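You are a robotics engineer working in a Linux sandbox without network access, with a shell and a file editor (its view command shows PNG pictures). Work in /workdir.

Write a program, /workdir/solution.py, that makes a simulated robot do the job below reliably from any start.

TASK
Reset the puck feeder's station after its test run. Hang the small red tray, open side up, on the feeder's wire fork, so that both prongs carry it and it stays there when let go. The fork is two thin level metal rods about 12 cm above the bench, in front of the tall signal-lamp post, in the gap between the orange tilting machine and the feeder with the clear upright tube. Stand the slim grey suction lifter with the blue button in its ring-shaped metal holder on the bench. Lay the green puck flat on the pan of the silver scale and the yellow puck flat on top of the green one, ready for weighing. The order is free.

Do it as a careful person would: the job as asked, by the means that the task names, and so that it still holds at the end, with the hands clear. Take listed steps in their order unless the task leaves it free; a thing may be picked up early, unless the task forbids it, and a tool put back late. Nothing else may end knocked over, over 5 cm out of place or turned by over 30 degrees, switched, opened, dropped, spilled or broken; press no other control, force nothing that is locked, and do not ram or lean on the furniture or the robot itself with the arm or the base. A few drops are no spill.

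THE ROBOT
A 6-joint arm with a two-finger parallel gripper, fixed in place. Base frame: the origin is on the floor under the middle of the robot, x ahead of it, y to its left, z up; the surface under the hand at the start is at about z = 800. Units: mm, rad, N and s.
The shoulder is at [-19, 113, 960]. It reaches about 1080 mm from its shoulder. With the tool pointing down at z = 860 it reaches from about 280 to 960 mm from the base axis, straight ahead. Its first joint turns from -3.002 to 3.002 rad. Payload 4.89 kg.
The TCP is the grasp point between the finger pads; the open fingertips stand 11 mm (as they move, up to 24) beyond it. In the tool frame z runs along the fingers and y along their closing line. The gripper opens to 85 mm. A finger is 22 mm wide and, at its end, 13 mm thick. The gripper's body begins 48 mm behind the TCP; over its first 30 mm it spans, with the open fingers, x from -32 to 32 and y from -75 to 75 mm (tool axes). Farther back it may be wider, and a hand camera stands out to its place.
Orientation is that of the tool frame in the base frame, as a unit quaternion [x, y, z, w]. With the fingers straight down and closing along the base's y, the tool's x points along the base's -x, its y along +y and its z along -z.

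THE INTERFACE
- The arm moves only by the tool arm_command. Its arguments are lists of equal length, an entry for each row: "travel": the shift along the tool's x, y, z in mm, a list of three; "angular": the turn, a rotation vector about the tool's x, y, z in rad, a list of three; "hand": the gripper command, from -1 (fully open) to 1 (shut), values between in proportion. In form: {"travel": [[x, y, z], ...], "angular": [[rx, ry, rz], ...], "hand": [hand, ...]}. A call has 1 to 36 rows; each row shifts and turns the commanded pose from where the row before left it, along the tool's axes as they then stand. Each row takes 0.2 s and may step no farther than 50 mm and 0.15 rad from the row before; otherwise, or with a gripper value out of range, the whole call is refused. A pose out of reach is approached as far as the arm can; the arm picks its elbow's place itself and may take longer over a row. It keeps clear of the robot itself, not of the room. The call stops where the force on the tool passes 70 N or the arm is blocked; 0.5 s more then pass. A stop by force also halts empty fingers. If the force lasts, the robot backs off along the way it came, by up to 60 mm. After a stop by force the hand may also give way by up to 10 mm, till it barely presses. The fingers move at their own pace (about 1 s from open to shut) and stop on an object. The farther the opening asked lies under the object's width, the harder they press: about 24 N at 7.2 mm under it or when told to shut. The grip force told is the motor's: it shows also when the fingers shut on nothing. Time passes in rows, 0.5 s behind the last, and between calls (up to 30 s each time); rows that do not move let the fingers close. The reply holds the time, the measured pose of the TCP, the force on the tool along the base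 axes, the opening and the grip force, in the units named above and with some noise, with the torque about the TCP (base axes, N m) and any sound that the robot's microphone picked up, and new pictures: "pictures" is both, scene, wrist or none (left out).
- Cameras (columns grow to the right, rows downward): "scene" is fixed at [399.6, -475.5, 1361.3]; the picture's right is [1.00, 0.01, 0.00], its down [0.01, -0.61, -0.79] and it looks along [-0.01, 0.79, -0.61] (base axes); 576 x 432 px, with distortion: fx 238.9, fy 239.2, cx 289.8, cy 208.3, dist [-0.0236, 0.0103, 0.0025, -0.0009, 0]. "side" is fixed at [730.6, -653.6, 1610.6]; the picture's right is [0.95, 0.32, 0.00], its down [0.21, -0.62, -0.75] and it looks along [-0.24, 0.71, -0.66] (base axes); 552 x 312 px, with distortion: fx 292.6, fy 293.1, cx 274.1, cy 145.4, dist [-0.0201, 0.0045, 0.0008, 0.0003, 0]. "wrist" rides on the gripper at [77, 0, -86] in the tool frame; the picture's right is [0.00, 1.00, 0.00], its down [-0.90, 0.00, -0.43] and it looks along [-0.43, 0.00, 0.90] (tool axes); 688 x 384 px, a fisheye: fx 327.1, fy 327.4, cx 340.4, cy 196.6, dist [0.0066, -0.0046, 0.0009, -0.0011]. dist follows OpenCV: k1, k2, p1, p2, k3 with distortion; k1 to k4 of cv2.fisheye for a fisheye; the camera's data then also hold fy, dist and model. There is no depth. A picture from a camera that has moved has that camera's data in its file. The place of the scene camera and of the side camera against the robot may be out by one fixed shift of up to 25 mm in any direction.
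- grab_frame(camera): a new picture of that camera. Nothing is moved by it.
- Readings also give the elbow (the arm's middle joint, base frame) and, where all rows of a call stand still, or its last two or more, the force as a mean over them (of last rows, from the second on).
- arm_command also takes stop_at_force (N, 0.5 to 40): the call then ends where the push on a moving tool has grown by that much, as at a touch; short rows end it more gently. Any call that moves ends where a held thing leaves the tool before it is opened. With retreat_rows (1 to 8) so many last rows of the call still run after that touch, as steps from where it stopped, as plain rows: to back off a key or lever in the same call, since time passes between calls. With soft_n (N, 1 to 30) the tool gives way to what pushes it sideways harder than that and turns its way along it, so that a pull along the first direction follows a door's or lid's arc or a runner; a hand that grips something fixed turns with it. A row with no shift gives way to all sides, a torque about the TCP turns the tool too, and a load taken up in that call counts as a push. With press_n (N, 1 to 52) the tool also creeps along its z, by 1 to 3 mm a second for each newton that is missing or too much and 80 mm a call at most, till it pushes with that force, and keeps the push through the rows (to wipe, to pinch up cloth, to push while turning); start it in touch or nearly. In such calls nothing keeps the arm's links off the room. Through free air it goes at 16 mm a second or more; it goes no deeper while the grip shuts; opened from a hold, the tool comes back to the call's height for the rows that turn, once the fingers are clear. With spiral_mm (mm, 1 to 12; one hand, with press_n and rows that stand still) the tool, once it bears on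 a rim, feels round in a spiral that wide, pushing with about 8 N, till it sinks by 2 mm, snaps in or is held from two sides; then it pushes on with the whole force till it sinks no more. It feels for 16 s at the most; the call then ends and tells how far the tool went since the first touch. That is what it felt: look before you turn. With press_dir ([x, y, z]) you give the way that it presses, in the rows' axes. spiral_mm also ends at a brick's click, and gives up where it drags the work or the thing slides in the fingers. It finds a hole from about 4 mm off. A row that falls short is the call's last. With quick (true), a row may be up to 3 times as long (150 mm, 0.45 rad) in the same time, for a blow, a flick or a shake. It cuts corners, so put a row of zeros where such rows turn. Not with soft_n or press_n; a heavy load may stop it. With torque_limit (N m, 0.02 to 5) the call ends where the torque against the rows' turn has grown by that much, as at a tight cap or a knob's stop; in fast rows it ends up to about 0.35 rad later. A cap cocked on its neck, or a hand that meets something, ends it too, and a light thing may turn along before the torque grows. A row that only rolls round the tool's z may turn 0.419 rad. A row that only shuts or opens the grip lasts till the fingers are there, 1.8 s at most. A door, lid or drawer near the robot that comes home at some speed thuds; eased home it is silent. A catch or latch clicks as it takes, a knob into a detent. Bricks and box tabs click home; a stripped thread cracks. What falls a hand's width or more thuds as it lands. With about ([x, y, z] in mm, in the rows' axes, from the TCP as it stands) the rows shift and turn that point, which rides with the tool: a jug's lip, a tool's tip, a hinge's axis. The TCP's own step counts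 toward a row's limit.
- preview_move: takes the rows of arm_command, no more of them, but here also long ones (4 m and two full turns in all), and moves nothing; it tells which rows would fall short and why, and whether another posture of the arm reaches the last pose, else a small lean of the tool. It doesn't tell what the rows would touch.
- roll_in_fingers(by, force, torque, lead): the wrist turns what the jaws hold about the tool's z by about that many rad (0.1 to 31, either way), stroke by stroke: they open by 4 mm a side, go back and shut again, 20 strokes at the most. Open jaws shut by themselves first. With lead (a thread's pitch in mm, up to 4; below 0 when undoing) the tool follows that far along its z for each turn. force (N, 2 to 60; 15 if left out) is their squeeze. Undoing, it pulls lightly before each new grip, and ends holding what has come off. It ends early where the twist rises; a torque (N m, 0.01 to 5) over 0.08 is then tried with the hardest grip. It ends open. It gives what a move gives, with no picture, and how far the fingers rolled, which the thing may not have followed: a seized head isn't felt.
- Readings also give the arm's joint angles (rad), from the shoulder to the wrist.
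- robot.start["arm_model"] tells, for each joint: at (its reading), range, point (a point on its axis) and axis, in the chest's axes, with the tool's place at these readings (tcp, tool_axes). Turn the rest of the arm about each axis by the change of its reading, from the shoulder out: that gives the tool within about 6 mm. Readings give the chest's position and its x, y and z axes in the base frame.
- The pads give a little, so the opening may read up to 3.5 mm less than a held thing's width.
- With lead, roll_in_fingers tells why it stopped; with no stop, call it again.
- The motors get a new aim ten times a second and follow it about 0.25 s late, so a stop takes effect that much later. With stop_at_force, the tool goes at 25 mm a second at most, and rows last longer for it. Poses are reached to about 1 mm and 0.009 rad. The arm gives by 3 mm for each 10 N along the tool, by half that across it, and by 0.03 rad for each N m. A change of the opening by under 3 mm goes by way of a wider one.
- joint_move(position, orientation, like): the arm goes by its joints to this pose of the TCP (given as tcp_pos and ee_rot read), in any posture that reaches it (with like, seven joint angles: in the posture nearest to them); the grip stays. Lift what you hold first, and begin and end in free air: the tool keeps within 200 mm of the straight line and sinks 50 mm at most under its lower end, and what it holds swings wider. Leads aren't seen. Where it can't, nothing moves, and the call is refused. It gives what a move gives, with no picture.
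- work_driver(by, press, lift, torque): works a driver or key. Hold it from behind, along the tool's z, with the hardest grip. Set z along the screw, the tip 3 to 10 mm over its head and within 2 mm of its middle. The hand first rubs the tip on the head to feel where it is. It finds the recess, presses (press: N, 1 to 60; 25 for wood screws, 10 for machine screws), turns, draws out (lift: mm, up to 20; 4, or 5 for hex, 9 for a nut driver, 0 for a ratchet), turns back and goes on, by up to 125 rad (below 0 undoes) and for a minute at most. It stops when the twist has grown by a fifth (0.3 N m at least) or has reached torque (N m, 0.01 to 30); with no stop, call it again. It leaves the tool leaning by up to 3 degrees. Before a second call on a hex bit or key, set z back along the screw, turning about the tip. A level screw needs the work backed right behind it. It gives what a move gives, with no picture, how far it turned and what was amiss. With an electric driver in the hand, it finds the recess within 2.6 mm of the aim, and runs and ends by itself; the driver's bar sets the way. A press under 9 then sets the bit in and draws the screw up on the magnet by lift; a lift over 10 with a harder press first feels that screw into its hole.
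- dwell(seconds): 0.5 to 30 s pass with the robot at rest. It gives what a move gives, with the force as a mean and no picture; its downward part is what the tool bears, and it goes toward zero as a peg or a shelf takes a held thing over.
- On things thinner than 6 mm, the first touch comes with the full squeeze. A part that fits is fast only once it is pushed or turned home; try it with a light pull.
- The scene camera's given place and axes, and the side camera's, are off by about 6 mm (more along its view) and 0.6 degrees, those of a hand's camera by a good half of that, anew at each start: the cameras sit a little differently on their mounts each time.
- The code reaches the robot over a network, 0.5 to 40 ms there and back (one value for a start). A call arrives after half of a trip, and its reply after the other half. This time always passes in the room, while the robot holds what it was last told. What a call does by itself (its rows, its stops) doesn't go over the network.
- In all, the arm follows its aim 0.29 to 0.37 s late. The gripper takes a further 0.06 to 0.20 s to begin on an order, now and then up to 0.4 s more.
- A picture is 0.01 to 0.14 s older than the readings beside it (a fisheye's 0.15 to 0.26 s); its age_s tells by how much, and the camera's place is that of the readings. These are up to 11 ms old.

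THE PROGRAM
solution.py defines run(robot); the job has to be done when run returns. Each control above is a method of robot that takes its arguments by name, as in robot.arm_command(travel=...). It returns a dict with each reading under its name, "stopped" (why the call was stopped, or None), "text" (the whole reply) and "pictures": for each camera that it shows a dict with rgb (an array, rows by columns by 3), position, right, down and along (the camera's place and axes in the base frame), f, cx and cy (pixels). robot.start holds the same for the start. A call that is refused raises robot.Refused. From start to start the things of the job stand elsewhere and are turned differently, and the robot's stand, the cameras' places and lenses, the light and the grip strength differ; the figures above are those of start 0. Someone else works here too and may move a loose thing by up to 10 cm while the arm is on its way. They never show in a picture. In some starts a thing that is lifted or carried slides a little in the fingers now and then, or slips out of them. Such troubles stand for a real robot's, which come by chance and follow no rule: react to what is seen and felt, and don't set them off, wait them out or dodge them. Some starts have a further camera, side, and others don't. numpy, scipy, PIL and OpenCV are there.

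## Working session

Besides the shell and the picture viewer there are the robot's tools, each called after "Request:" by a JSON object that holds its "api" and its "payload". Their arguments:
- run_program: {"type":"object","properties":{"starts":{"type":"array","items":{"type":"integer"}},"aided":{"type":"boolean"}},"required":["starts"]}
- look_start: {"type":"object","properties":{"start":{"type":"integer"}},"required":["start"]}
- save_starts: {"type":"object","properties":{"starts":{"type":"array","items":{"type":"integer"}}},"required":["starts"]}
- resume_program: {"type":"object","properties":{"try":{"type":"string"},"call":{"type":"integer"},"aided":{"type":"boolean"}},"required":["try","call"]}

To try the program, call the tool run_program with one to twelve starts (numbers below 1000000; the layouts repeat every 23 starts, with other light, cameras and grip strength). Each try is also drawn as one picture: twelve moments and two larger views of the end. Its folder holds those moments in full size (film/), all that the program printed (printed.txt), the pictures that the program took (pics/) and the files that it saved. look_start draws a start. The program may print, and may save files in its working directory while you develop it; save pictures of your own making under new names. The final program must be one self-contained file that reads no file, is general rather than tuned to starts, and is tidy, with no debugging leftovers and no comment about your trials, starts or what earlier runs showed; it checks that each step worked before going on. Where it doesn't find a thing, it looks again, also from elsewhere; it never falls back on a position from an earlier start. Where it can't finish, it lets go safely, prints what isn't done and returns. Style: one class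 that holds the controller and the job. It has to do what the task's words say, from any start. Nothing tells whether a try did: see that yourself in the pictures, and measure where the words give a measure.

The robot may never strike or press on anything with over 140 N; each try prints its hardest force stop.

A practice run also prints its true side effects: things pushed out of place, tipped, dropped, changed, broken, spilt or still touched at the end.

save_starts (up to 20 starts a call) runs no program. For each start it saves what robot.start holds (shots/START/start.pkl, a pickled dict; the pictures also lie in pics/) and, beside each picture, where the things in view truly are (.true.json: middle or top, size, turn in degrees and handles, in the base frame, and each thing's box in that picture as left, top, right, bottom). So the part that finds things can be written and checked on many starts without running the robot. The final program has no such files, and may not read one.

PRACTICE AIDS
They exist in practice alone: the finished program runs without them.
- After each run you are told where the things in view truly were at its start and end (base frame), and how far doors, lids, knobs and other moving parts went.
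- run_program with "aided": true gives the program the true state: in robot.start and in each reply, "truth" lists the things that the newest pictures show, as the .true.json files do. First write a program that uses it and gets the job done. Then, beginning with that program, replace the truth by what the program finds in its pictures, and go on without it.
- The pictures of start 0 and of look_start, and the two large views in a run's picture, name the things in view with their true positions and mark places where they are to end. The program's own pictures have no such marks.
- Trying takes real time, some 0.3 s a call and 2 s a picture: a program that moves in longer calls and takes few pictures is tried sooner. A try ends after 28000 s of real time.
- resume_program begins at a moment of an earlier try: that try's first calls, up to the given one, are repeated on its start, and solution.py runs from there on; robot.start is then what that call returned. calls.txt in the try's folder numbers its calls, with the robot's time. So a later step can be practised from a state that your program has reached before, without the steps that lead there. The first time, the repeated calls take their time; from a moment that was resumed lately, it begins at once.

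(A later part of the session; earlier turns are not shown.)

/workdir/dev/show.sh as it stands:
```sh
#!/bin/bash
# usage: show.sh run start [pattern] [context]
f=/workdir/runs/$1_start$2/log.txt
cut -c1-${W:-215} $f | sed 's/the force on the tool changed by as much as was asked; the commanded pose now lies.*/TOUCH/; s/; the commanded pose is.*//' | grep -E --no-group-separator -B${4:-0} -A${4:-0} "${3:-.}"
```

```bash
cd /workdir && cat src/c_control.py
```

```text
# ---------------------------------------------------------------- the controller and the job

class StationReset:
    """Finds the station with the hand camera, plans clear moves among its fixtures and does the job.

    A step that goes wrong raises RuntimeError; the job loop then lets go, looks again and retries.
    """

    def __init__(self, robot):
        self.robot = robot
        self.troubles = RuntimeError, ValueError, LookupError, cv2.error, robot.Refused
        self.station = None   # the station's frame in the base frame
        self.fork = None      # the middle of the prongs' top
        self.things = {}      # name: pose, of the loose things where they were last seen
        self.held = None      # name of the thing in the hand
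        self.in_hand = None   # its pose in the tool frame
        self.as_taken = None  # the same when it was taken
        self.grip_bias = np.eye(4)  # by which the hand camera sees a load off its true pose
        self.grip_share = 1.0       # of the load's outline that showed when it was taken
        self.fallen = set()   # names of the things that have slipped out and not been set down since
        self.mount = np.eye(4)
        self.white = None
        self.command = -1.0
        self.read(robot.start)
        self.measure_arm(robot.start)

    # ------------------------------------------------------------ the arm

    def read(self, reply):
        """Take in a reply's readings; fingers that have closed on nothing have lost their load."""
        self.opening = float(reply["width"])
        self.tool = frame(reply["tcp_pos"], Rotation.from_quat(reply["ee_rot"]).as_rotvec())
        heading = heading_of(self.tool, 1) - np.pi / 2
        forward = self.tool[0, 2] * np.cos(heading) + self.tool[1, 2] * np.sin(heading)
        joints = reply["joint angles"]
        nearby = joints[0] - joints[-1]
        self.pose = np.r_[reply["tcp_pos"], nearby + wrap(heading - nearby), np.arctan2(forward, -self.tool[2, 2])]
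        if self.held and self.opening < GRIPS[self.held][1] * 0.4:
            name, self.held = self.held, None
            self.things[name] = frame(np.r_[middle_of(name, self.tool @ self.in_hand)[:2], BENCH])
            self.fallen.add(name)
            raise RuntimeError(f"the {name} slipped out of the fingers")
        return reply

    def measure_arm(self, start):
        """Take the arm's lengths and joint ranges from its model."""
        model = start["arm_model"]
        points, axes = np.array(model["point"]), np.array(model["axis"])
        side = axes[1]

        def span(a, b):
            return np.linalg.norm(np.cross(points[b] - points[a], side))

        wrist = points[5] + axes[5] * ((points[6] - points[5]) @ axes[5])
        self.arm = SimpleNamespace(
            base=points[0] + start["chest position"], limits=np.array(model["range"])[[0, 1, 3, 4, 6]],
            offsets=(points[[1, 3, 5]] - points[0]) @ side, upper=span(1, 3), fore=span(3, 4),
            link=np.linalg.norm(wrist - points[5]), hand=np.linalg.norm(model["tcp"] - wrist))
        self.arm.limits[0] = np.clip(self.arm.limits[0], -MAST_SWING, np.pi)

    def posture(self, poses):
        """For tool poses: whether the arm takes each with ease, and balls that cover the arm there."""
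        arm, axes = self.arm, tool_axes(poses)
        wrist = poses[:, :3] - arm.hand * axes[..., 2] - arm.base
        radius = np.hypot(wrist[:, 0], wrist[:, 1])
        swing = np.arctan2(wrist[:, 1], wrist[:, 0]) - np.arcsin(np.minimum(arm.offsets[2] / radius, 1))
        out, up = np.c_[np.cos(swing), np.sin(swing), 0 * swing], np.array([0, 0, 1.0])
        side = np.cross(up, out)
        link = np.cross(axes[..., 2], side)
        bend = np.linalg.norm(link, axis=1)
        link = unit(link)
        knee = wrist - arm.link * link
        ahead, above = (knee * out).sum(1), knee[:, 2]
        cosine = (ahead ** 2 + above ** 2 - arm.upper ** 2 - arm.fore ** 2) / (2 * arm.upper * arm.fore)
        elbow = np.arccos(np.clip(cosine, -1, 1))
        shoulder = np.arctan2(ahead, above) - np.arctan2(arm.fore * np.sin(elbow), arm.upper + arm.fore * np.cos(elbow))
        pitch = shoulder + elbow + np.pi / 2 - np.arctan2((link * out).sum(1), link[:, 2])
        roll = np.arctan2((link * axes[..., 1]).sum(1), -(link * axes[..., 0]).sum(1))
        roll = swing - poses[:, 3] + wrap(roll - swing + poses[:, 3])
        joints = np.c_[swing, shoulder, elbow, pitch, roll]
        bent = arm.upper * (np.sin(shoulder)[:, None] * out + np.cos(shoulder)[:, None] * up)
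        easy = (((joints > arm.limits[:, 0] + 0.12) & (joints < arm.limits[:, 1] - 0.12)).all(1)
                & (elbow > 0.25) & (bend > 0.3) & (ahead > 120) & ((shoulder > 0) | (bent[:, 1] > -MAST_GAP)))
        fore_end = knee + (arm.offsets[1] - arm.offsets[2]) * side
        tubes = [(wrist, knee - 35 * link, 4, 41), (knee, fore_end - 35 * side, 4, 41),
                 (fore_end, bent + arm.offsets[1] * side, 10, 45)]
        centres = np.concatenate([np.linspace(a, b, count, axis=1) for a, b, count, _ in tubes], 1) + arm.base
        return easy, centres, np.concatenate([[radius] * count for _, _, count, radius in tubes])

    def unwound(self, poses):
        """The same tool poses, with the headings counted so that the wrist stays within its turn."""
        poses = np.array(poses, float)
        bearing = np.arctan2(poses[..., 1] - self.arm.base[1], poses[..., 0] - self.arm.base[0]) - 0.2
        poses[..., 3] = bearing + wrap(poses[..., 3] - bearing)
        return poses

    def obstacles(self, skip):
        """The solids to keep clear of; until the tall lifter is found, it may stand anywhere."""
        fixed = [solid for name, solid in FIXTURES.items() if name not in skip]
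        if "lifter" not in self.things:
            fixed.append(LOOSE_THINGS_BOUND)
        solids = [placed(self.station, solid) for solid in fixed]
        return solids + [solid_of(name, place) for name, place in self.things.items() if name not in (*skip, self.held)]

    def clearance(self, poses, opening=None, skip=()):
        """The least room round the arm, the hand and its load at each pose; negative where it can't be."""
        shape, poses = np.shape(poses)[:-1], np.reshape(poses, (-1, 5))
        balls = hand_balls(GRIPS[self.held][1] if self.held else opening or self.opening)
        own = len(balls)
        if self.held:
            (length, width, height), radius = SIZES[self.held]
            rim = outline((length, width), radius, np.linspace(0, height, 2 + int(height / 40)))[::4]
            points = np.r_[rim, (rim + np.roll(rim, 1, 0)) / 2, rim[::3] * (0.4, 0.4, 1)]
            balls = np.r_[balls, np.c_[apply(self.in_hand, points), np.zeros(len(points))]]
        easy, arm_centres, arm_radii = self.posture(poses)
        centres = balls[:, :3] @ tool_axes(poses[easy]).swapaxes(1, 2) + poses[easy, None, :3]
        room = (centres[:, FINGER_BALLS:own, 2] - balls[FINGER_BALLS:own, 3]).min(1) - BENCH
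        room = np.minimum(room, (arm_centres[easy, :, 2] - arm_radii).min(1) - ARM_FLOOR)
        if self.held and "bench" not in skip:
            room = np.minimum(room, centres[:, own:, 2].min(1) - BENCH)
        own_base = prism(frame(self.arm.base - (0, 0, 100)), (400, 400, 340), 200)
        room = np.minimum(room, room_among([own_base], centres, balls[:, 3]))
        centres, radii = np.concatenate([centres, arm_centres[easy]], 1), np.r_[balls[:, 3], arm_radii]
        room = np.minimum(room, room_among(self.obstacles(skip), centres, radii))
        result = np.full(len(poses), -100.0)
        result[easy] = room
        return result.reshape(shape)

    def best_ways(self, ways, costs, opening=None, skip=(), least=3.0, heading=None):
        """Those lists of tool poses that have room; first the roomy and cheap ones that need little turning."""
        ways = np.array(ways)
        ways[..., 3] += (self.unwound(ways[:, 0]) - ways[:, 0])[:, None, 3]
        room = self.clearance(ways, opening, skip).min(1)
        turns = np.abs(ways[:, 0, 3] - (self.pose[3] if heading is None else heading))
        costs = costs + 0.15 * np.maximum(18 - room, 0) + 0.15 * turns
        return [ways[k] for k in np.argsort(costs) if room[k] > least and costs[k] < np.inf]

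    def rows(self, poses):
        """The arguments of an arm command that leads through these tool poses."""
        frames = [self.tool] + [tool_frame(pose) for pose in poses]
        steps = [np.linalg.inv(a) @ b for a, b in zip(frames, frames[1:])]
        return {"travel": [step[:3, 3].tolist() for step in steps], "hand": [self.command] * len(steps),
                "angular": [Rotation.from_matrix(step[:3, :3]).as_rotvec().tolist() for step in steps]}

    def reaches(self, corners):
        """Whether the robot itself lets the arm follow these poses."""
        poses = interpolate([self.pose, *corners], 150, 0.6)[1:37]
        return "row" not in str(self.robot.preview_move(**self.rows(poses)).get("would fall short"))

    def send(self, corners, step=35.0, touch=None):
        """Move through tool poses in straight lines; True if a touch ended the move."""
        poses = interpolate([self.pose, *corners], step, 0.13)[1:]
        options = {"stop_at_force": touch} if touch else {}
        for first in range(0, len(poses), 36):
            reply = self.read(self.robot.arm_command(**self.rows(poses[first:first + 36]), **options))
            if touch and "as much as was asked" in (reply["stopped"] or ""):
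                return True
            if reply["stopped"]:
                raise RuntimeError(f"a move was cut short ({reply['stopped']})")
        if np.linalg.norm(self.pose[:3] - poses[-1, :3]) > 10:
            raise RuntimeError("the arm fell short of its aim")
        return False

    def go_to_first(self, poses):
        """Go straight to the first of these poses that the robot allows; False if there is none."""
        for pose in poses:
            if self.reaches([pose]):
                self.send([pose], step=45.0)
                return True
        return False

    def trim(self, pose, tolerance=0.8):
        """Go the short way to a pose and take out what is left of the error."""
        for _ in range(4):
            error = pose - self.pose
            if np.linalg.norm(error[:3]) < tolerance and np.abs(error[3:]).max() < 0.006:
                break
            self.send([pose], step=15.0)

    def drafts(self, start, goal, rise):
        """The corners of routes, straight or by a hub, at several heights; with a load also ones that climb late."""
        floors = {max(start[2], goal[2]), start[2]} if self.held else {max(start[2], goal[2])}
        hubs, middle = [self.at(*hub)[:2] for hub in HUBS], (start + goal) / 2
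        yield [start, goal]
        for hub in hubs if abs(goal[2] - start[2]) < rise else []:
            yield [start, np.r_[hub, start[2:]], np.r_[hub, goal[2:]], goal]
        for height in [floor + step for floor in floors for step in (0, 25, 60, 120, 200, 300, 400) if step <= rise]:
            first, last = np.r_[start[:2], height, start[3:]], np.r_[goal[:2], height, goal[3:]]
            turns = [[np.r_[hub, height, pose[3:]] for pose in poses]
                     for hub in hubs for poses in ([middle], [start, goal])]
            for via in [[], *turns]:
                if len(via) == 1:
                    yield [start, *via, goal]
                if height > goal[2] - 15:
                    yield [start, first, *via, last, goal]
                    continue
                for short in (0, 80, 160):
                    foot = last + np.r_[short * unit([first, *via][-1][:2] - last[:2]), 0, 0, 0]
                    yield [start, first, *via, foot, np.r_[foot[:2], goal[2:]], goal]

    def routes(self, start, goal, rise, skip=()):
        """The corners of routes that keep clear of everything, the best first."""
        @functools.lru_cache(maxsize=None)
        def grade(leg):
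            """2 for a roomy leg, 1 for a tight one, 0 for a blocked one; near the ends there may be less room."""
            poses = interpolate(np.array(leg), 15, 0.08)
            room = self.clearance(poses, skip=skip)
            gone = np.linalg.norm((poses[:, None] - [start, goal]) * (1, 1, 1, 150, 150), axis=2)
            return sum((room > np.minimum((ends + widening * gone).min(1), most)).all()
                       for widening, most in ((0.06, 20), (0.02, 8)))

        ends, tight = np.minimum(self.clearance([start, goal], skip=skip), 20) - 3, []
        for route in sorted(self.drafts(start, goal, rise), key=self.route_cost):
            legs = [(tuple(a), tuple(b)) for a, b in zip(route, route[1:])][::-1]
            if all(map(grade, legs)):
                if min(map(grade, legs)) == 2:
                    yield route[1:]
                else:
                    tight.append(route[1:])
        yield from tight

    def route_cost(self, route):
        """Short routes are best; a load is carried low, where a slip does the least harm."""
        route = np.array(route)
        lengths = np.linalg.norm(np.diff(route, axis=0) * (1, 1, 1, 120, 120), axis=1)
        if not self.held:
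            return lengths.sum()
        heights = (route[1:, 2] + route[:-1, 2]) / 2 - route[:, 2].min()
        return lengths @ (1 + heights / 50) + self.overflight(route)

    def overflight(self, route):
        """A cost for carrying the load over the blocks, the tare button or the bench's edge, where a slip does harm."""
        floor = route[:, :3] * (1, 1, 0) + (0, 0, BENCH)
        legs = np.diff(floor, axis=0)
        points = floor[:-1] + np.linspace(0, 1, 30)[:, None, None] * legs
        risky = (points - self.station[:3, 3]) @ self.station[:3, 0] < BENCH_EDGE + 40
        if "block tray" in self.things:
            risky |= distance_to(solid_of("block tray", self.things["block tray"]), points) < 35
        if "scale" in self.things:
            risky |= np.linalg.norm(points - apply(self.things["scale"], TARE_BUTTON), axis=-1) < 60
        return 4 * risky.mean(0) @ np.linalg.norm(legs, axis=1)

    def travel(self, ways, skip=()):
        """Go to the first pose of the first way that can be reached, and return that way."""
        for rise, way in itertools.product((30, 400) if self.held else (400,), ways[:4] + ways[8:80:18]):
            for route in itertools.islice(self.routes(self.pose, way[0], rise, skip), 4):
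                if self.reaches([*route, *way[1:]]):
                    self.follow(route, skip)
                    return way
        raise RuntimeError("no clear way for the arm")

    def follow(self, route, skip):
        """Move along a route: briskly in the open, slowly and by feel where it is narrow."""
        step = 25.0 if self.held else 40.0
        poses = interpolate([self.pose, *route], step, 0.11)
        narrow = self.clearance(poses[1:], skip=skip) < 18
        for by_feel, rows in itertools.groupby(range(len(narrow)), narrow.__getitem__):
< truncated lines 260-467 >
...ver, lifted, grip) to take a thing from `place`; first those with a free way out."""
        grips, costs = grip_poses(name, place, direct)
        ways = np.stack([shifted(grips, 75), shifted(grips, 38), grips], 1)
        skip = (name, "scale", "green puck") if place[2, 3] > BENCH + 10 and name != "lifter" else (name,)
        lifted = self.unwound(ways[:, 1])
        outward = np.r_[self.at(*OPEN_MIDDLE)[:2] - place[:2, 3], 0, 0, 0]
        with self.supposing(None):
            exits = self.clearance(np.linspace(lifted, lifted + outward, 6), GRIPS[name][1], skip).min(0)
            return self.best_ways(ways, costs + 0.06 * np.clip(15 - exits, 0, 25), GRIPS[name][0], skip, least)

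    def direct_grasps(self, name, place, least=3.0):
        """The best ways to take a thing from `place` that let it go on to its goal by a low route."""
        def leads_on(way):
            with self.supposing(name, np.linalg.inv(tool_frame(way[-1])) @ place):
                routes = (next(self.routes(way[1], entry, 30), None) for entry, *_ in self.goal_ways(way[1])[:2])
                return any(route and self.route_cost([way[1], *route]) < LONGEST_CARRY for route in routes)

        return list(itertools.islice(filter(leads_on, self.grasps(name, place, True, least)[:10]), 3))

    def goal_ways(self, start):
        """Ways (entry, ..., over, seat) to bring the load from the pose `start` to where it belongs."""
        if self.held == "tray":
            return self.fork_ways()
        seats = self.holding_at(self.goal(self.held), start[3] + ALL_ROUND)
        if self.held == "lifter":
            beside = np.r_[55 * unit(self.at(*OPEN_MIDDLE) - self.at(*HOLDER_AT)), 0, 0]
            poses = [shifted(seats, up=70) + beside, shifted(seats, up=70), shifted(seats, up=38), seats]
        else:
            ahead = 45 * np.c_[np.cos(seats[:, 3]), np.sin(seats[:, 3]), np.zeros((len(seats), 3))]
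            poses = [shifted(seats, up=28) + ahead * (self.held == "yellow puck"), shifted(seats, up=9), seats]
        return self.best_ways(np.stack(poses, 1), 0, skip=CARRIERS[self.held], least=8, heading=start[3])

    def fork_ways(self):
        """Ways (entry, over, seat) to slide the held tray in above the prongs and lower it onto them."""
        across, along = self.station[:3, 0], self.station[:3, 1]
        twist = wrap(2 * heading_of(tool_frame((0, 0, 0, 0, FORK_LEAN)) @ self.in_hand)) / 2
        ways, costs = [], []
        for turn, tilt, x, y in itertools.product((2, 4, 6), (-3, -1.5, 0, 1.5, 3), (0, 3, 6), (0, -3)):
            heading = heading_of(self.station) + (90 + turn) * DEG - twist
            seat, = self.holding_at(self.fork + x * across + y * along, [heading], tilt * DEG)
            over = shifted(seat, up=PRONG_TIP_RISE + 5 + abs(tilt))
            ways.append([shifted(over, up=7) + np.r_[12 * across - 140 * along, 0, 0], over, seat])
            costs.append(0.04 * turn + 0.12 * abs(tilt) + 0.04 * x - 0.05 * y)
        return self.best_ways(ways, np.array(costs), skip=CARRIERS["tray"])

    def pick(self, name, direct):
        """Take a thing, with a last look from just above it; False if there is no room for such a grip."""
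        opening, confirmed = GRIPS[name][0], False
        for _ in range(4):
            planned = self.things[name]
            ways = self.direct_grasps(name, planned) if direct else self.grasps(name, planned, False, 0)
            if not ways:
                return False
            self.set_opening(opening)
            way = self.travel(ways)
            if not self.note(name, [self.snap()], middle_of(name, planned)) and not confirmed:
                self.locate(name)
                confirmed = np.linalg.norm(middle_of(name, self.things[name]) - middle_of(name, planned)) < 4
                continue
            ways = self.grasps(name, self.things[name], direct, 2 if direct else -1)
            change = [np.linalg.norm((other[-1] - way[-1]) * (1, 1, 1, 100, 200)) for other in ways]
            if min(change, default=np.inf) < 18:
                break
        else:
            raise RuntimeError(f"the {name} didn't stay in view")
        hover, lifted, grip = ways[int(np.argmin(change))]
        if self.send([lifted], touch=5):
            self.send([hover])
            raise RuntimeError(f"something is in the way of the {name}")
        self.trim(lifted)
        blocked = self.send([grip], step=4.0, touch=4)
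        if not blocked:
            self.trim(grip)
            self.set_opening(0)
        if blocked or not self.check_grip(name):
            self.set_opening(opening)
            self.send([hover])
            raise RuntimeError(f"the fingers missed the {name}")
        self.held, self.in_hand = name, np.linalg.inv(self.tool) @ self.things[name]
        if "puck" in name and self.in_hand[2, 2] > 0:  # taken from its rim, it will lie on its other face
            self.in_hand = self.in_hand @ frame((0, 0, PUCK_HEIGHT), (np.pi, 0, 0))
        self.as_taken = self.in_hand
        self.send([shifted(grip, up=4), lifted], step=8.0)
        return True

    def holding_at(self, point, headings, tilt=0.0):
        """Tool poses that hold the load upright, or tilted a little, with its underside at this point."""
        up = self.in_hand[:3, 2]
        poses = aimed(point, headings, np.arctan2(-up[0], -up[2]) + np.atleast_1d(tilt))
        poses[:, :3] -= tool_axes(poses) @ self.in_hand[:3, 3]
        return poses

    def lower(self, seat, slack=5.0):
        """Lower the load till something carries it; True if that is at the height of `seat`."""
        touched = self.send([shifted(seat, up=-slack - 2)], step=1.5, touch=3)
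        return touched and abs(self.pose[2] - seat[2]) < slack

    def release(self, skip=()):
        """Open the fingers a little and draw them back along their own line."""
        name, self.held = self.held, None
        self.things[name] = self.tool @ self.in_hand
        self.fallen.discard(name)
        self.set_opening(self.opening + (13 if name == "tray" else 20))
        self.back_off((name, *skip))

    def back_off(self, skip):
        """Draw the fingers back along their own line, as far as there is room."""
        backs = shifted(np.tile(self.pose, (7, 1)), np.arange(0, 70, 10)[:, None])
        room = self.clearance(backs, skip=skip)
        free = np.logical_and.accumulate(room > min(room[0], 6) - 3)
        self.send([backs[max(free.sum() - 1, 3)]], step=6.0, touch=4)

    def deliver(self):
        """Bring the load to where it belongs, feel it seated and let go."""
        name, skip = self.held, CARRIERS[self.held]
        self.travel(self.goal_ways(self.pose))
        for ahead, aside, up in ((0, 0, 0), (0, 0, 2), (3, 0, 3), (-3, 0, 3), (0, 3, 4), (0, -3, 4)):
            shot = self.measure_grip()
            slide = np.linalg.norm((self.in_hand @ np.linalg.inv(self.as_taken))[:3, 3])
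            if name == "tray" and (slide > 11 or abs(self.in_hand[1, 2]) > np.sin(3.5 * DEG)):
                raise RuntimeError("the tray has slid too far in the fingers")
            if name == "yellow puck":
                self.note("green puck", [shot], middle_of("green puck", self.things["green puck"]))
            ways = self.goal_ways(self.pose)[:5]
            for way in ways:
                way[:, :3] += apply(frame(turn=(0, 0, way[0, 3])), (ahead, aside, 0))
                way[:-1, 2] += up
            *way_in, seat = self.travel(ways, skip)
            self.trim(way_in[0])
            if not self.send(way_in[1:], step=5.0, touch=4):
                self.trim(way_in[-1])
                if self.lower(seat):
                    return self.release(skip)
                self.send(way_in[-1:], step=5.0)
            self.send([np.r_[self.pose[:2], way_in[0][2:]], way_in[0]] if name == "lifter" else way_in[:1], step=8.0)
        raise RuntimeError(f"the {name} could not be seated")

    def set_aside(self, handy=False):
        """Set the load down on a free spot of the bench; if `handy`, so that it can go on to its goal from there."""
        upright = self.holding_at(self.pose[:3], [0.0])[0, 4]
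        tilt = np.round((self.pose[4] - upright) / (np.pi / 2)) * np.pi / 2 * (self.held == "lifter")
        points = plane(self.station, *SPARE_AREA, BENCH + LIFTER_RADIUS * (tilt != 0), 40.0).reshape(-1, 3)
        headings = self.pose[3] + np.arange(-8, 9) * 20 * DEG
        seats = np.concatenate([self.holding_at(point, headings, tilt) for point in points])
        costs = np.linalg.norm(seats[:, :2] - self.pose[:2], axis=1) / 300
        if self.held == "tray":
            twist = heading_of(self.tool @ self.in_hand) - self.pose[3]
            costs += 2 * np.abs(np.cos(seats[:, 3] + twist - heading_of(self.station)))
            costs += np.abs(apply(np.linalg.inv(self.station), seats[:, :3])[:, 0] - 60) / 120
        ways = np.stack([shifted(seats, up=40), shifted(seats, up=15), seats], 1)
        ways = self.best_ways(ways, costs, skip=("bench",), least=5)
        if handy:
            good = (way for way in ways[:80] if self.direct_grasps(self.held, tool_frame(way[-1]) @ self.in_hand, 10))
            ways = list(itertools.islice(good, 3)) or ways
        above, _, seat = self.travel(ways)
        place = tool_frame(seat) @ self.in_hand
        with contextlib.suppress(RuntimeError):
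            self.measure_grip()
        if self.held:
            seat, = self.holding_at(place[:3, 3], [seat[3]], tilt)
            self.trim(shifted(seat, up=25))
            if not self.send([shifted(seat, up=12)], step=4.0, touch=3):
                self.lower(seat, slack=12)
            self.release()

    # ------------------------------------------------------------ the job

    def goal(self, name):
        """Where the middle of a thing's underside belongs."""
        if name == "lifter":
            return self.at(*HOLDER_AT[:2], BENCH + SEAT_HEIGHT)
        if name == "tray":
            return self.fork
        if name == "green puck":
            return apply(self.things["scale"], (0, PAN_OFFSET, SCALE_SIZE[2]))
        return apply(self.things["green puck"], (0, 0, PUCK_HEIGHT))

    def is_done(self, name):
        """Whether a thing was last seen where it belongs; of those that fell there, only the lifter may stay so."""
        needs = {"green puck": "scale" in self.things, "tray": self.fork is not None,
                 "yellow puck": name == "yellow puck" and self.is_done("green puck")}
        if name not in self.things or name in (self.held, *self.fallen - {"lifter"}) or not needs.get(name, True):
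            return False
        place = self.things[name]
        off = place[:3, 3] - self.goal(name)
        sideways, slant = {"lifter": (9, 14), "tray": (11, 7), "green puck": (22, 7), "yellow puck": (7, 7)}[name]
        askew = name == "tray" and abs(np.cos(heading_of(place) - heading_of(self.station))) > np.sin(9 * DEG)
        return np.hypot(*off[:2]) < sideways and abs(off[2]) < 5 and slant_of(place) < slant * DEG and not askew

    def bring(self, name):
        """Put a thing where it belongs, by way of a free spot if no grip suits both places, and look at it there."""
        if name == "tray" and self.fork is None:
            self.find_fork()
        if name == "green puck":
            self.locate("scale")
            self.clear_yellow_puck()
        for _ in range(3):
            if self.pick(name, direct=True):
                self.deliver()
                return self.locate(name, *["scale"] * (name == "green puck"))
            if not self.pick(name, direct=False):
                break
            self.set_aside(handy=True)
        raise RuntimeError(f"no room to take the {name}")

    def clear_yellow_puck(self):
        """Take the yellow puck away if it lies on the green one or on the pan's middle."""
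        if "yellow puck" in self.things:
            yellow = self.things["yellow puck"][:3, 3]
            on_green = np.linalg.norm(yellow - self.goal("yellow puck")) < 40 and yellow[2] > BENCH + 10
            if on_green or np.linalg.norm((yellow - self.goal("green puck"))[:2]) < 62:
                if not self.pick("yellow puck", direct=False):
                    raise RuntimeError("no room to take the yellow puck away")
                self.set_aside()

    def drop_here(self):
        """Lower the load straight down till something carries it, and let go."""
        self.send([np.r_[self.pose[:2], BENCH + 20, self.pose[3:]]], step=5.0, touch=3)
        self.release()

    def let_go(self):
        """After trouble: set down what is still held and get the fingers clear."""
        for way_out in (self.set_aside, self.set_aside, self.drop_here):
            if self.held:
                with contextlib.suppress(*self.troubles):
                    way_out()
        with contextlib.suppress(*self.troubles):
            if self.held:
                self.release()
            else:
                self.back_off(JOB)

    def attempt(self, action, *arguments):
        """Run a step; if it goes wrong, say so, let go safely and return False."""
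        try:
            action(*arguments)
            return True
        except self.troubles as trouble:
            print(f"trouble: {trouble}")
            if self.station is not None:
                self.let_go()
            return False

    def work(self):
        """Bring the things one by one, each again and again if need be, and look them all over at the end."""
        tries, inspected = dict.fromkeys(JOB, 0), False
        doubted = {name for name in JOB if name not in self.things}
        while True:
            for name in [name for name in JOB[::-1] if name in doubted and tries[name] < MOST_TRIES]:
                if self.attempt(self.locate, name):
                    doubted.remove(name)
                else:
                    tries[name] += MOST_TRIES / 3
            todo = [name for name in JOB if tries[name] < MOST_TRIES and not self.is_done(name)
                    and (name != "yellow puck" or self.is_done("green puck"))]
            if todo:
                name = min(todo, key=lambda name: tries[name] // 3)
                tries[name] += 1
                if name not in doubted and not self.attempt(self.bring, name):
                    doubted |= {name, "green puck"} if name == "yellow puck" else {name}
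            elif inspected:
                return
            else:
                doubted, inspected = set(JOB), True

    def run(self):
        if any(self.attempt(self.map_station) for _ in range(3)):
            self.work()
            self.attempt(self.park)
        undone = [name for name in JOB if self.station is None or not self.is_done(name)]
        print("not done: " + ", ".join(undone) if undone else "done")

    def park(self):
        """End with the open hand high above the middle of the bench."""
        self.look_at(self.at(-20, -520), 480, heading_of(self.station), 10 * DEG)
        self.set_opening(FULLY_OPEN)
```

```bash
cd /workdir && sed -n 255,470p src/c_control.py
```

```text
        """Move along a route: briskly in the open, slowly and by feel where it is narrow."""
        step = 25.0 if self.held else 40.0
        poses = interpolate([self.pose, *route], step, 0.11)
        narrow = self.clearance(poses[1:], skip=skip) < 18
        for by_feel, rows in itertools.groupby(range(len(narrow)), narrow.__getitem__):
            if self.send(poses[1:][list(rows)], step + 5, touch=8 if by_feel else None):
                here = np.linalg.norm((poses - self.pose) * (1, 1, 1, 150, 150), axis=1).argmin()
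                self.send([poses[max(here - 1, 0)]], step=10.0)
                raise RuntimeError("something is in the way")

    def set_opening(self, opening):
        self.command = float(np.clip(1 - 2 * opening / FULLY_OPEN, -1, 1))
        self.read(self.robot.arm_command(travel=[[0, 0, 0]], angular=[[0, 0, 0]], hand=[self.command]))

    # ------------------------------------------------------------ looking

    def at(self, x, y, z=BENCH):
        """A point of the station's frame in the base frame."""
        return apply(self.station, (x, y, z))

    def snap(self):
        """A picture of the hand camera, with the arm at rest."""
        self.read(self.robot.dwell(seconds=0.5))
        picture = self.robot.grab_frame(camera="wrist")["pictures"]["wrist"]
        axes = np.array([picture["right"], picture["down"], picture["along"]]).T
        given = frame(picture["position"], Rotation.from_matrix(axes).as_rotvec())
        shot = SimpleNamespace(
            rgb=np.asarray(picture["rgb"]), given=given, camera=given @ self.mount, tool=self.tool,
            opening=self.opening, focal=np.array([picture["f"], picture.get("fy", picture["f"])]),
            centre=np.array([picture["cx"], picture["cy"]]), dist=np.asarray(picture.get("dist", [0.0]), float),
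            white=self.white, layers={})
        shot.clear = clear_view(shot)
        if self.white is None:
            self.white = shot.white = white_level([shot])
        return shot

    def look_at(self, point, distance, heading, slant):
        """Picture a point from about this distance, heading and slant, or the nearest that has room."""
        turn, tip, stretch = np.reshape(np.meshgrid(ALL_ROUND, np.arange(-2, 4) * 10 * DEG, (1, 1.25, 1.6)), (3, -1))
        poses = np.zeros((len(turn), 5))
        poses[:, 3], poses[:, 4] = heading + turn, slant + tip - SIGHT_ANGLE
        sight = distance * stretch[:, None] * (-np.sin(SIGHT_ANGLE), 0, np.cos(SIGHT_ANGLE))
        poses[:, :3] = point - np.einsum("nij,nj->ni", tool_axes(poses), CAMERA_AT + sight)
        self.travel(self.best_ways(poses[:, None], np.abs(turn) + 2.5 * np.abs(tip) + 2 * stretch, least=25))
        return self.snap()

    def survey(self, views):
        """Pictures of the work area from many sides."""
        self.set_opening(FULLY_OPEN)
        facing, shots = heading_of(self.station), []
        for x, y, distance, heading, slant in views:
            with contextlib.suppress(RuntimeError):
                shots.append(self.look_at(self.at(x, y), distance, facing + heading * DEG, slant * DEG))
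        if len(shots) < 2:
            raise RuntimeError("no room to look from")
        return shots

    def fork_views(self):
        """Pictures into the gap between the tilting machine and the feeder, one after the other."""
        for x, y, z, heading, lean in FORK_VIEWS:
            pose = np.r_[self.at(x, y, z), heading_of(self.station) + heading * DEG, lean * DEG]
            with contextlib.suppress(RuntimeError):
                self.travel(self.best_ways([[pose]], 0, least=12))
                yield self.snap()

    def find_station(self):
        """Look round from high up; the slots give the station's heading, the orange cradle its rough place.

        The hand first goes straight up, or also forward where the arm would meet the mast on its stand.
        """
        x, y, z, heading, lean = self.pose
        self.go_to_first(np.r_[x + ahead, y, max(z, LOOKOUT_HEIGHT), heading, lean] for ahead in (0, 60, 120, 180))
        shots = [self.snap()]
        roughly = np.arctan2(y, x) / 2  # the bench lies ahead of the robot and under the hand
        for fan in ((-18, 8, 34), (-32, -5, 21, 48)):
            facing = roughly + wrap(2 * (slot_heading(shots) - roughly)) / 2
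            from_left = np.arctan2(self.pose[1], self.pose[0]) > facing + 8 * DEG
            for angle in sorted(facing + np.array(fan) * DEG, reverse=bool(from_left)):
                outward = np.array([np.cos(angle), np.sin(angle)])
                if self.go_to_first(np.r_[self.arm.base[:2] + radius * outward, LOOKOUT_HEIGHT, angle, -5 * DEG]
                                    for radius in (470, 520)):
                    shots.append(self.snap())
            turned = frame(turn=(0, 0, facing))
            grid = plane(turned, (0, 1100), (-700, 1100), CRADLE[2, 3], 8.0)
            orange, _ = mean_over(shots, "orange", grid, least=2)
            match = cv2.blur(orange ** 2, (13, 37)) - 0.5 * cv2.blur(orange ** 2, (25, 49))
            rough = frame(grid.reshape(-1, 3)[match.argmax()] - apply(turned, CRADLE[:3, 3])) @ turned
            if match.max() > 0.25 and self.pin_station(shots, rough, 140, 1.5):
                return shots
        raise RuntimeError("the station was not found")

    def pin_station(self, shots, rough, reach, step):
        """Place the station's frame by the ring of the holder; False if that doesn't show."""
        ring, plainness = holder_ring(shots, rough, reach, step)
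        if plainness > 0.13:
            self.station = frame((ring - apply(rough, HOLDER_AT)) * (1, 1, 0)) @ rough
        return plainness > 0.13

    def map_station(self):
        """Find the station, correct the hand camera's mounting and note where the loose things are."""
        far = self.find_station()
        near = self.survey(SURVEY)
        self.white = white_level(far + near)
        for shot in far + near:
            shot.white, shot.layers = self.white, {}
        self.mount = mount_error(far + near)
        for shot in far + near:
            shot.camera = shot.given @ self.mount
        turn = wrap(2 * (slot_heading(far + near) - heading_of(self.station))) / 2
        if not self.pin_station(near, self.station @ frame(turn=(0, 0, turn)), 50, 0.5):
            self.station = None
            raise RuntimeError("the lifter's holder was not found")
        for name in SIZES:
            self.note(name, far + near)

    def find_fork(self):
        """Look into the gap from several sides till both prongs show."""
        shots = []
        for shot in self.fork_views():
            shots.append(shot)
            offset = prong_offset(shots, self.station) if len(shots) > 1 else None
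            if offset is not None:
                self.fork = self.at(offset, 0, PRONG_TOP)
                return
        raise RuntimeError("the fork was not found")

    def note(self, name, shots, near=None):
        """Note where these pictures show a thing, anywhere or near a point; False if they don't."""
        area = self.station, *WORK_AREA
        if near is not None:
            reach = 130 + max(SIZES[name][0][:2]) * 0.7
            area = frame(near * (1, 1, 0), (0, 0, heading_of(self.station))), (-reach, reach), (-reach, reach)
        screens = [placed(self.station, FIXTURES["holder"])]
        upper = self.things.get("yellow puck") if name == "green puck" and not self.held else None
        if upper is not None:
            screens.append(solid_of("yellow puck", upper))
        if upper is not None and abs(upper[2, 3] - STACK_HEIGHT) < 5 and slant_of(upper) < 10 * DEG:
            under = frame(upper[:3, 3] - (0, 0, PUCK_HEIGHT))  # what bears the yellow puck there is the green one
            place, share = fit_outline(shots, name, under, under, (8, 8, 0, 0, 0, 0), screens)
            place = place if share > shares_of(name)[0] else under
        else:
            place = find_thing(shots, name, area, screens, self.things.get(name) if len(shots) == 1 else None)
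        if place is not None:
            self.things[name] = place
        return place is not None

    def locate(self, *names):
        """Look at things that lie together from two sides; if one isn't there, search the whole bench."""
        missing = list(names)
        if names[0] in self.things:
            middle = middle_of(names[0], self.things[names[0]])
            self.set_opening(FULLY_OPEN)
            if np.linalg.norm((middle - self.at(0, 0))[:2]) < 110:
                shots = list(itertools.islice(self.fork_views(), 2))
            else:
                shots = [self.look_at(middle, 310, self.pose[3], 22 * DEG)]
                side = -1 if self.pose[3] > np.arctan2(middle[1], middle[0]) else 1
                shots.append(self.look_at(middle, 310, self.pose[3] + side * 65 * DEG, 32 * DEG))
            missing = [name for name in names if len(shots) < 2 or not self.note(name, shots, middle)]
        for views in (SURVEY, WIDE_SURVEY):
            if missing:
                for name in missing:
                    self.things.pop(name, None)
                shots = self.survey(views)
                seen = [name for name in SIZES if self.note(name, shots)]
                missing = [name for name in missing if name not in seen]
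        if missing:
            raise RuntimeError(f"the {missing[0]} was not found")

    def measure_grip(self):
        """See how far the load has slid or turned in the fingers since it was taken; returns the picture."""
        shot, best, best_share = self.snap(), None, 0.3
        for turn, slide in itertools.product((0, 0.15, -0.15, 0.35, -0.35), range(0, 43, 7)):
            sunk = frame((0, 0, -slide)) @ self.tool @ frame(turn=(0, turn, 0)) @ self.in_hand
            place, share = fit_outline([shot], self.held, sunk, self.tool, GRIP_PLAY)
            if share > best_share:
                best, best_share = place, share + 0.02
            if best_share > 0.85 * self.grip_share:
                break
        if best is None:
            raise RuntimeError(f"the {self.held} doesn't sit in the fingers as it should")
        self.in_hand = np.linalg.inv(self.tool @ self.grip_bias) @ best
        return shot

    def check_grip(self, name):
        """Whether the shut fingers hold a thing as planned; this picture is what later ones are compared with."""
        place, (_, width, slack) = self.things[name], GRIPS[name]
        self.grip_bias, self.grip_share = np.eye(4), 0.75
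        if abs(self.opening - width) > slack:
            return False
        if name == "lifter" and slant_of(place) > 45 * DEG:
            return True  # a fallen lifter merges with its shadow, so its width has to do
        shot = self.snap()
        if slant_of(place) > 6 * DEG:
            place = self.things[name] = fit_outline([shot], name, place, self.tool @ frame((0, 0, 12)), SETTLING)[0]
        seen, self.grip_share = fit_outline([shot], name, place, self.tool, GRIP_PLAY)
        self.grip_bias = np.linalg.inv(self.tool) @ seen @ np.linalg.inv(place) @ self.tool
        return self.grip_share > shares_of(name)[0] and np.linalg.norm(self.grip_bias[:3, 3]) < 6

    # ------------------------------------------------------------ taking and setting down

    @contextlib.contextmanager
    def supposing(self, held, in_hand=None):
        """Plan as if the hand held this load."""
        now = self.held, self.in_hand
        self.held, self.in_hand = held, in_hand
        try:
            yield
        finally:
            self.held, self.in_hand = now

    def grasps(self, name, place, direct, least=3.0):
        """Ways (hover, lifted, grip) to take a thing from `place`; first those with a free way out."""
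        grips, costs = grip_poses(name, place, direct)
        ways = np.stack([shifted(grips, 75), shifted(grips, 38), grips], 1)
        skip = (name, "scale", "green puck") if place[2, 3] > BENCH + 10 and name != "lifter" else (name,)
```

```bash
cd /workdir && W=200 dev/show.sh 037 170 | grep -v preview | sed -n 30,190p; ls runs/ | tail -5; ls runs/*037* | head -30
```

```text
 120  157.4 lower False dz 8.4 [ 121.  -759.3  917.5  -82.8   63.6] F [0.2, -0.6, 0.3]
 124  163.5 grip lifter pic 20 shares 1 [0.81] 0.81
 124  163.5      moved [4.1 0.1 3.5] [-0.   2.5 -0.1] at [ 771.9 -167.3  937.8] slant 2.6 | before: at [ 771.8 -167.6  943.7] slant 0.2
 127  168.4    ! arm_command [783.3, -206.5, 974.0] F [0.4, -0.4, 0.7] w 30.2 stopped in row 17: TOUCH
 130  171.9 grip lifter pic 21 shares 1 [0.82] 0.82
 130  171.9      moved [-2.2 -0.   2.2] [ 0.1  4.  -0.1] at [ 772.3 -170.2  945.4] slant 4.4 | before: at [ 772.5 -170.3  945.5] slant 0.3
 135  183.7 lower False dz 35.6 [ 105.8 -788.3  948.6   37.1   70.2] F [0.9, -0.5, 0.7]
 139  188.8 grip lifter pic 22 shares 1 [0.73] 0.73
 139  188.8      moved [  1.4   0.4 -10.1] [-0.1 -0.4 -0.4] at [ 761.4 -175.2  948.2] slant 0.7 | before: at [ 769.3 -169.5  945.9] slant 0.2
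 143  194.3    ! arm_command [776.0, -224.5, 973.5] F [0.9, -0.4, 0.5] w 30.2 stopped in row 16: TOUCH
 146  197.7 grip lifter pic 23 shares 1 [0.64] 0.64
 146  197.7      moved [ 8.2 -0.2 -2.2] [-0.  -8.7  0. ] at [ 770.1 -163.4  941.3] slant 9.0 | before: at [ 769.3 -163.8  946.3] slant 0.7
 149  202.9    ! arm_command [785.4, -226.3, 976.7] F [0.8, 0.5, 0.0] w 30.2 stopped in row 18: TOUCH
 150  205.6 TROUBLE the lifter could not be seated [ 107.8 -726.2  990.6   37.3   60.6] ['bring', 'deliver']
 154  208.1 grip lifter pic 24 shares 16 [0.47, 0.46, 0.31] 0.7
 154  208.1      moved [-0.5 -1.1  8.6] [-0.1 -0.8  0.3] at [808.4 -81.3 901.3] slant 0.7 | before: at [801.2 -85.7 905. ] slant 0.7
 157  214.3 lower True dz -1.8 [ 130.3 -647.   911.    37.3   60.1] F [0.0, 0.3, 0.6]
 159  218.7 released [  88.6 -678.7  941.2   37.3   60.1]
 169  230.5 note lifter pics 25 - 26 shares [0.65, 0.64] at [801.  -86.1 864.5] slant 0.0
 169  230.5 PICK lifter True
 174  234.4 note lifter pics 27 - 27 shares [0.57] at [801.1 -86.  864.5] slant 0.0
 182  245.3 picked [ 125.5 -633.   937.2  -29.7   25. ] w 30.3 F [-0.2, -0.9, -1.5] 21.6 bias [ 0.6  0.9 -1. ] [ 0.3 -0.3 -0.2] share 0.73
 187  249.2 grip lifter pic 29 shares 3 [0.5, 0.51, 0.66] 0.66
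 187  249.2      moved [ 3.6 -0.1 18.4] [0.1 0.  0. ] at [ 774.9 -168.6  924. ] slant 0.1 | before: at [ 771.1 -166.3  942.2] slant 0.1
 196  265.6 lower True dz -0.3 [ 120.7 -773.   929.2  -29.8   25.1] F [0.4, -0.9, -0.9]
 198  269.9 released [  98.  -760.2  983.9  -29.7   25.2]
 207  277.6 note lifter pics 30 - 31 shares [0.7, 0.7] at [ 785.7 -220.6  872.5] slant 0.0
 215  286.1 fork [660.6 554.7 925. ]  mount [ 1.9  4.7 -2.1]
 215  286.1 PICK tray True
 220  293.2 note tray pics 34 - 34 shares [0.97] at [675.4 165.7 817.5] slant 0.0
 228  304.0 picked [  19.1 -467.9  871.1   59.8   38.1] w 2.7 F [-0.1, -0.7, -0.8] 17.4 bias [ 1.5 -0.1 -2.1] [-0.2  0.7  0.1] share 0.90
 232  308.9 grip tray pic 36 shares 1 [1.0] 1.0
 232  308.9      moved [-0.8  0.6  0.6] [ 0.  -2.1 -0.4] at [671.6 413.5 961.6] slant 2.2 | before: at [672.5 412.1 960.3] slant 0.3
 238  320.5 lower True dz 1.8 [ 43.4 -44.7 967.8  91.4  35.9] F [-0.2, 0.5, -0.6]
 240  324.8 released [  44.1  -79.9 1016.9   91.4   35.8]
 249  331.3 note tray pics 37 - 38 shares [0.77, 0.9] at [661.7 545.8 944.3] slant 0.8
 258  341.6 note scale pics 39 - 40 shares [] at [ 395.5 -105.9  809. ] slant 0.0
 258  341.6 PICK green puck True
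 263  347.6 note green puck pics 41 - 41 shares [0.98] at [792.8 202.3 810. ] slant 0.0
 270  358.1 picked [ 131.5 -351.8  860.9   30.    -0.1] w 54.0 F [-0.8, 0.3, -1.4] 22.2 bias [ 0.3  0.2 -0.4] [ 0.  -0.9  0. ] share 1.00
 274  364.0 grip green puck pic 43 shares 1 [1.0] 1.0
 274  364.0      moved [0.6 0.1 8. ] [ 0.2 -0.4 -0. ] at [393.1 -87.3 848.8] slant 0.3 | before: at [393.6 -87.1 856.8] slant 0.3
 278  368.6 lower True dz 0.6 [-266.2 -642.5  850.1   29.6    0. ] F [0.2, 0.3, 0.5]
 280  372.8 released [-266.3 -643.   910.2   29.6    0. ]
 289  380.2 note green puck pics 44 - 45 shares [0.93] at [396.  -87.8 828. ] slant 0.0
 289  380.2 note scale pics 44 - 45 shares [] at [ 393.9 -104.8  809. ] slant 0.0
 289  380.2 PICK yellow puck True
 294  387.3 note yellow puck pics 46 - 46 shares [0.92] at [788.8 307.  810. ] slant 0.0
 302  399.5    ! arm_command [788.0, 306.6, 861.4] F [-0.5, -0.6, 0.3] w 0.0 stopped in row 6: the held thing left the tool
 302  399.5 TROUBLE the yellow puck slipped out of the fingers [ 126.  -248.1  861.4  -30.1   -0. ] ['bring', 'pick', 'pick', 'send', 'read']
 312  410.8 note yellow puck pics 48 - 49 shares [0.91] at [786.4 306.3 810. ] slant 0.0
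 321  420.0 note green puck pics 50 - 51 shares [0.94] at [396.  -87.8 828. ] slant 0.0
 321  420.0 PICK yellow puck True
 326  427.1 note yellow puck pics 52 - 52 shares [0.86] at [786.9 306.1 810. ] slant 0.0
 334  438.6 picked [ 123.9 -248.2  860.5  -30.2    0.2] w 53.2 F [0.0, 0.5, -0.2] 21.5 bias [ 1.1  0.7 -2.1] [ 0.4  1.6 -0. ] share 0.98
 338  445.7 grip yellow puck pic 54 shares 1 [1.0] 1.0
 338  445.7      moved [-1.2 -0.2  6. ] [-0.3 -4.2  0. ] at [ 438.2 -111.8  871.5] slant 3.7 | before: at [ 436.5 -110.6  877.5] slant 0.6
 338  445.7 note green puck pics 54 - 54 shares [1.0] at [396.5 -87.9 828. ] slant 0.0
 342  451.8 lower True dz -1.1 [-265.8 -643.8  866.2  -30.1   -3.9] F [0.0, -0.3, 0.8]
 344  456.1 released [-261.8 -644.6  926.2  -30.1   -4.1]
 353  463.7 note yellow puck pics 55 - 56 shares [0.99] at [394.5 -87.4 848. ] slant 0.0
 362  470.5 note yellow puck pics 57 - 58 shares [0.99] at [394.3 -87.4 848. ] slant 0.0
 371  477.2 note green puck pics 59 - 60 shares [0.61] at [395.4 -87.9 828. ] slant 0.0
 380  486.8 note tray pics 61 - 62 shares [0.75, 0.9] at [662.2 545.4 944.6] slant 0.9
 389  497.6 note lifter pics 63 - 64 shares [0.66, 0.66] at [ 785.5 -220.9  872.5] slant 0.0
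 394  502.2 END cpu 15 pics 66
037_start166
037_start167
037_start168
037_start169
037_start170
runs/037_start159:
calls.txt
film
film.png
log.txt
metas.pkl
pics
printed.txt
solution.py

runs/037_start160:
calls.txt
film
film.png
log.txt
metas.pkl
pics
printed.txt
solution.py

runs/037_start161:
calls.txt
film
film.png
log.txt
metas.pkl
pics
printed.txt
solution.py
```

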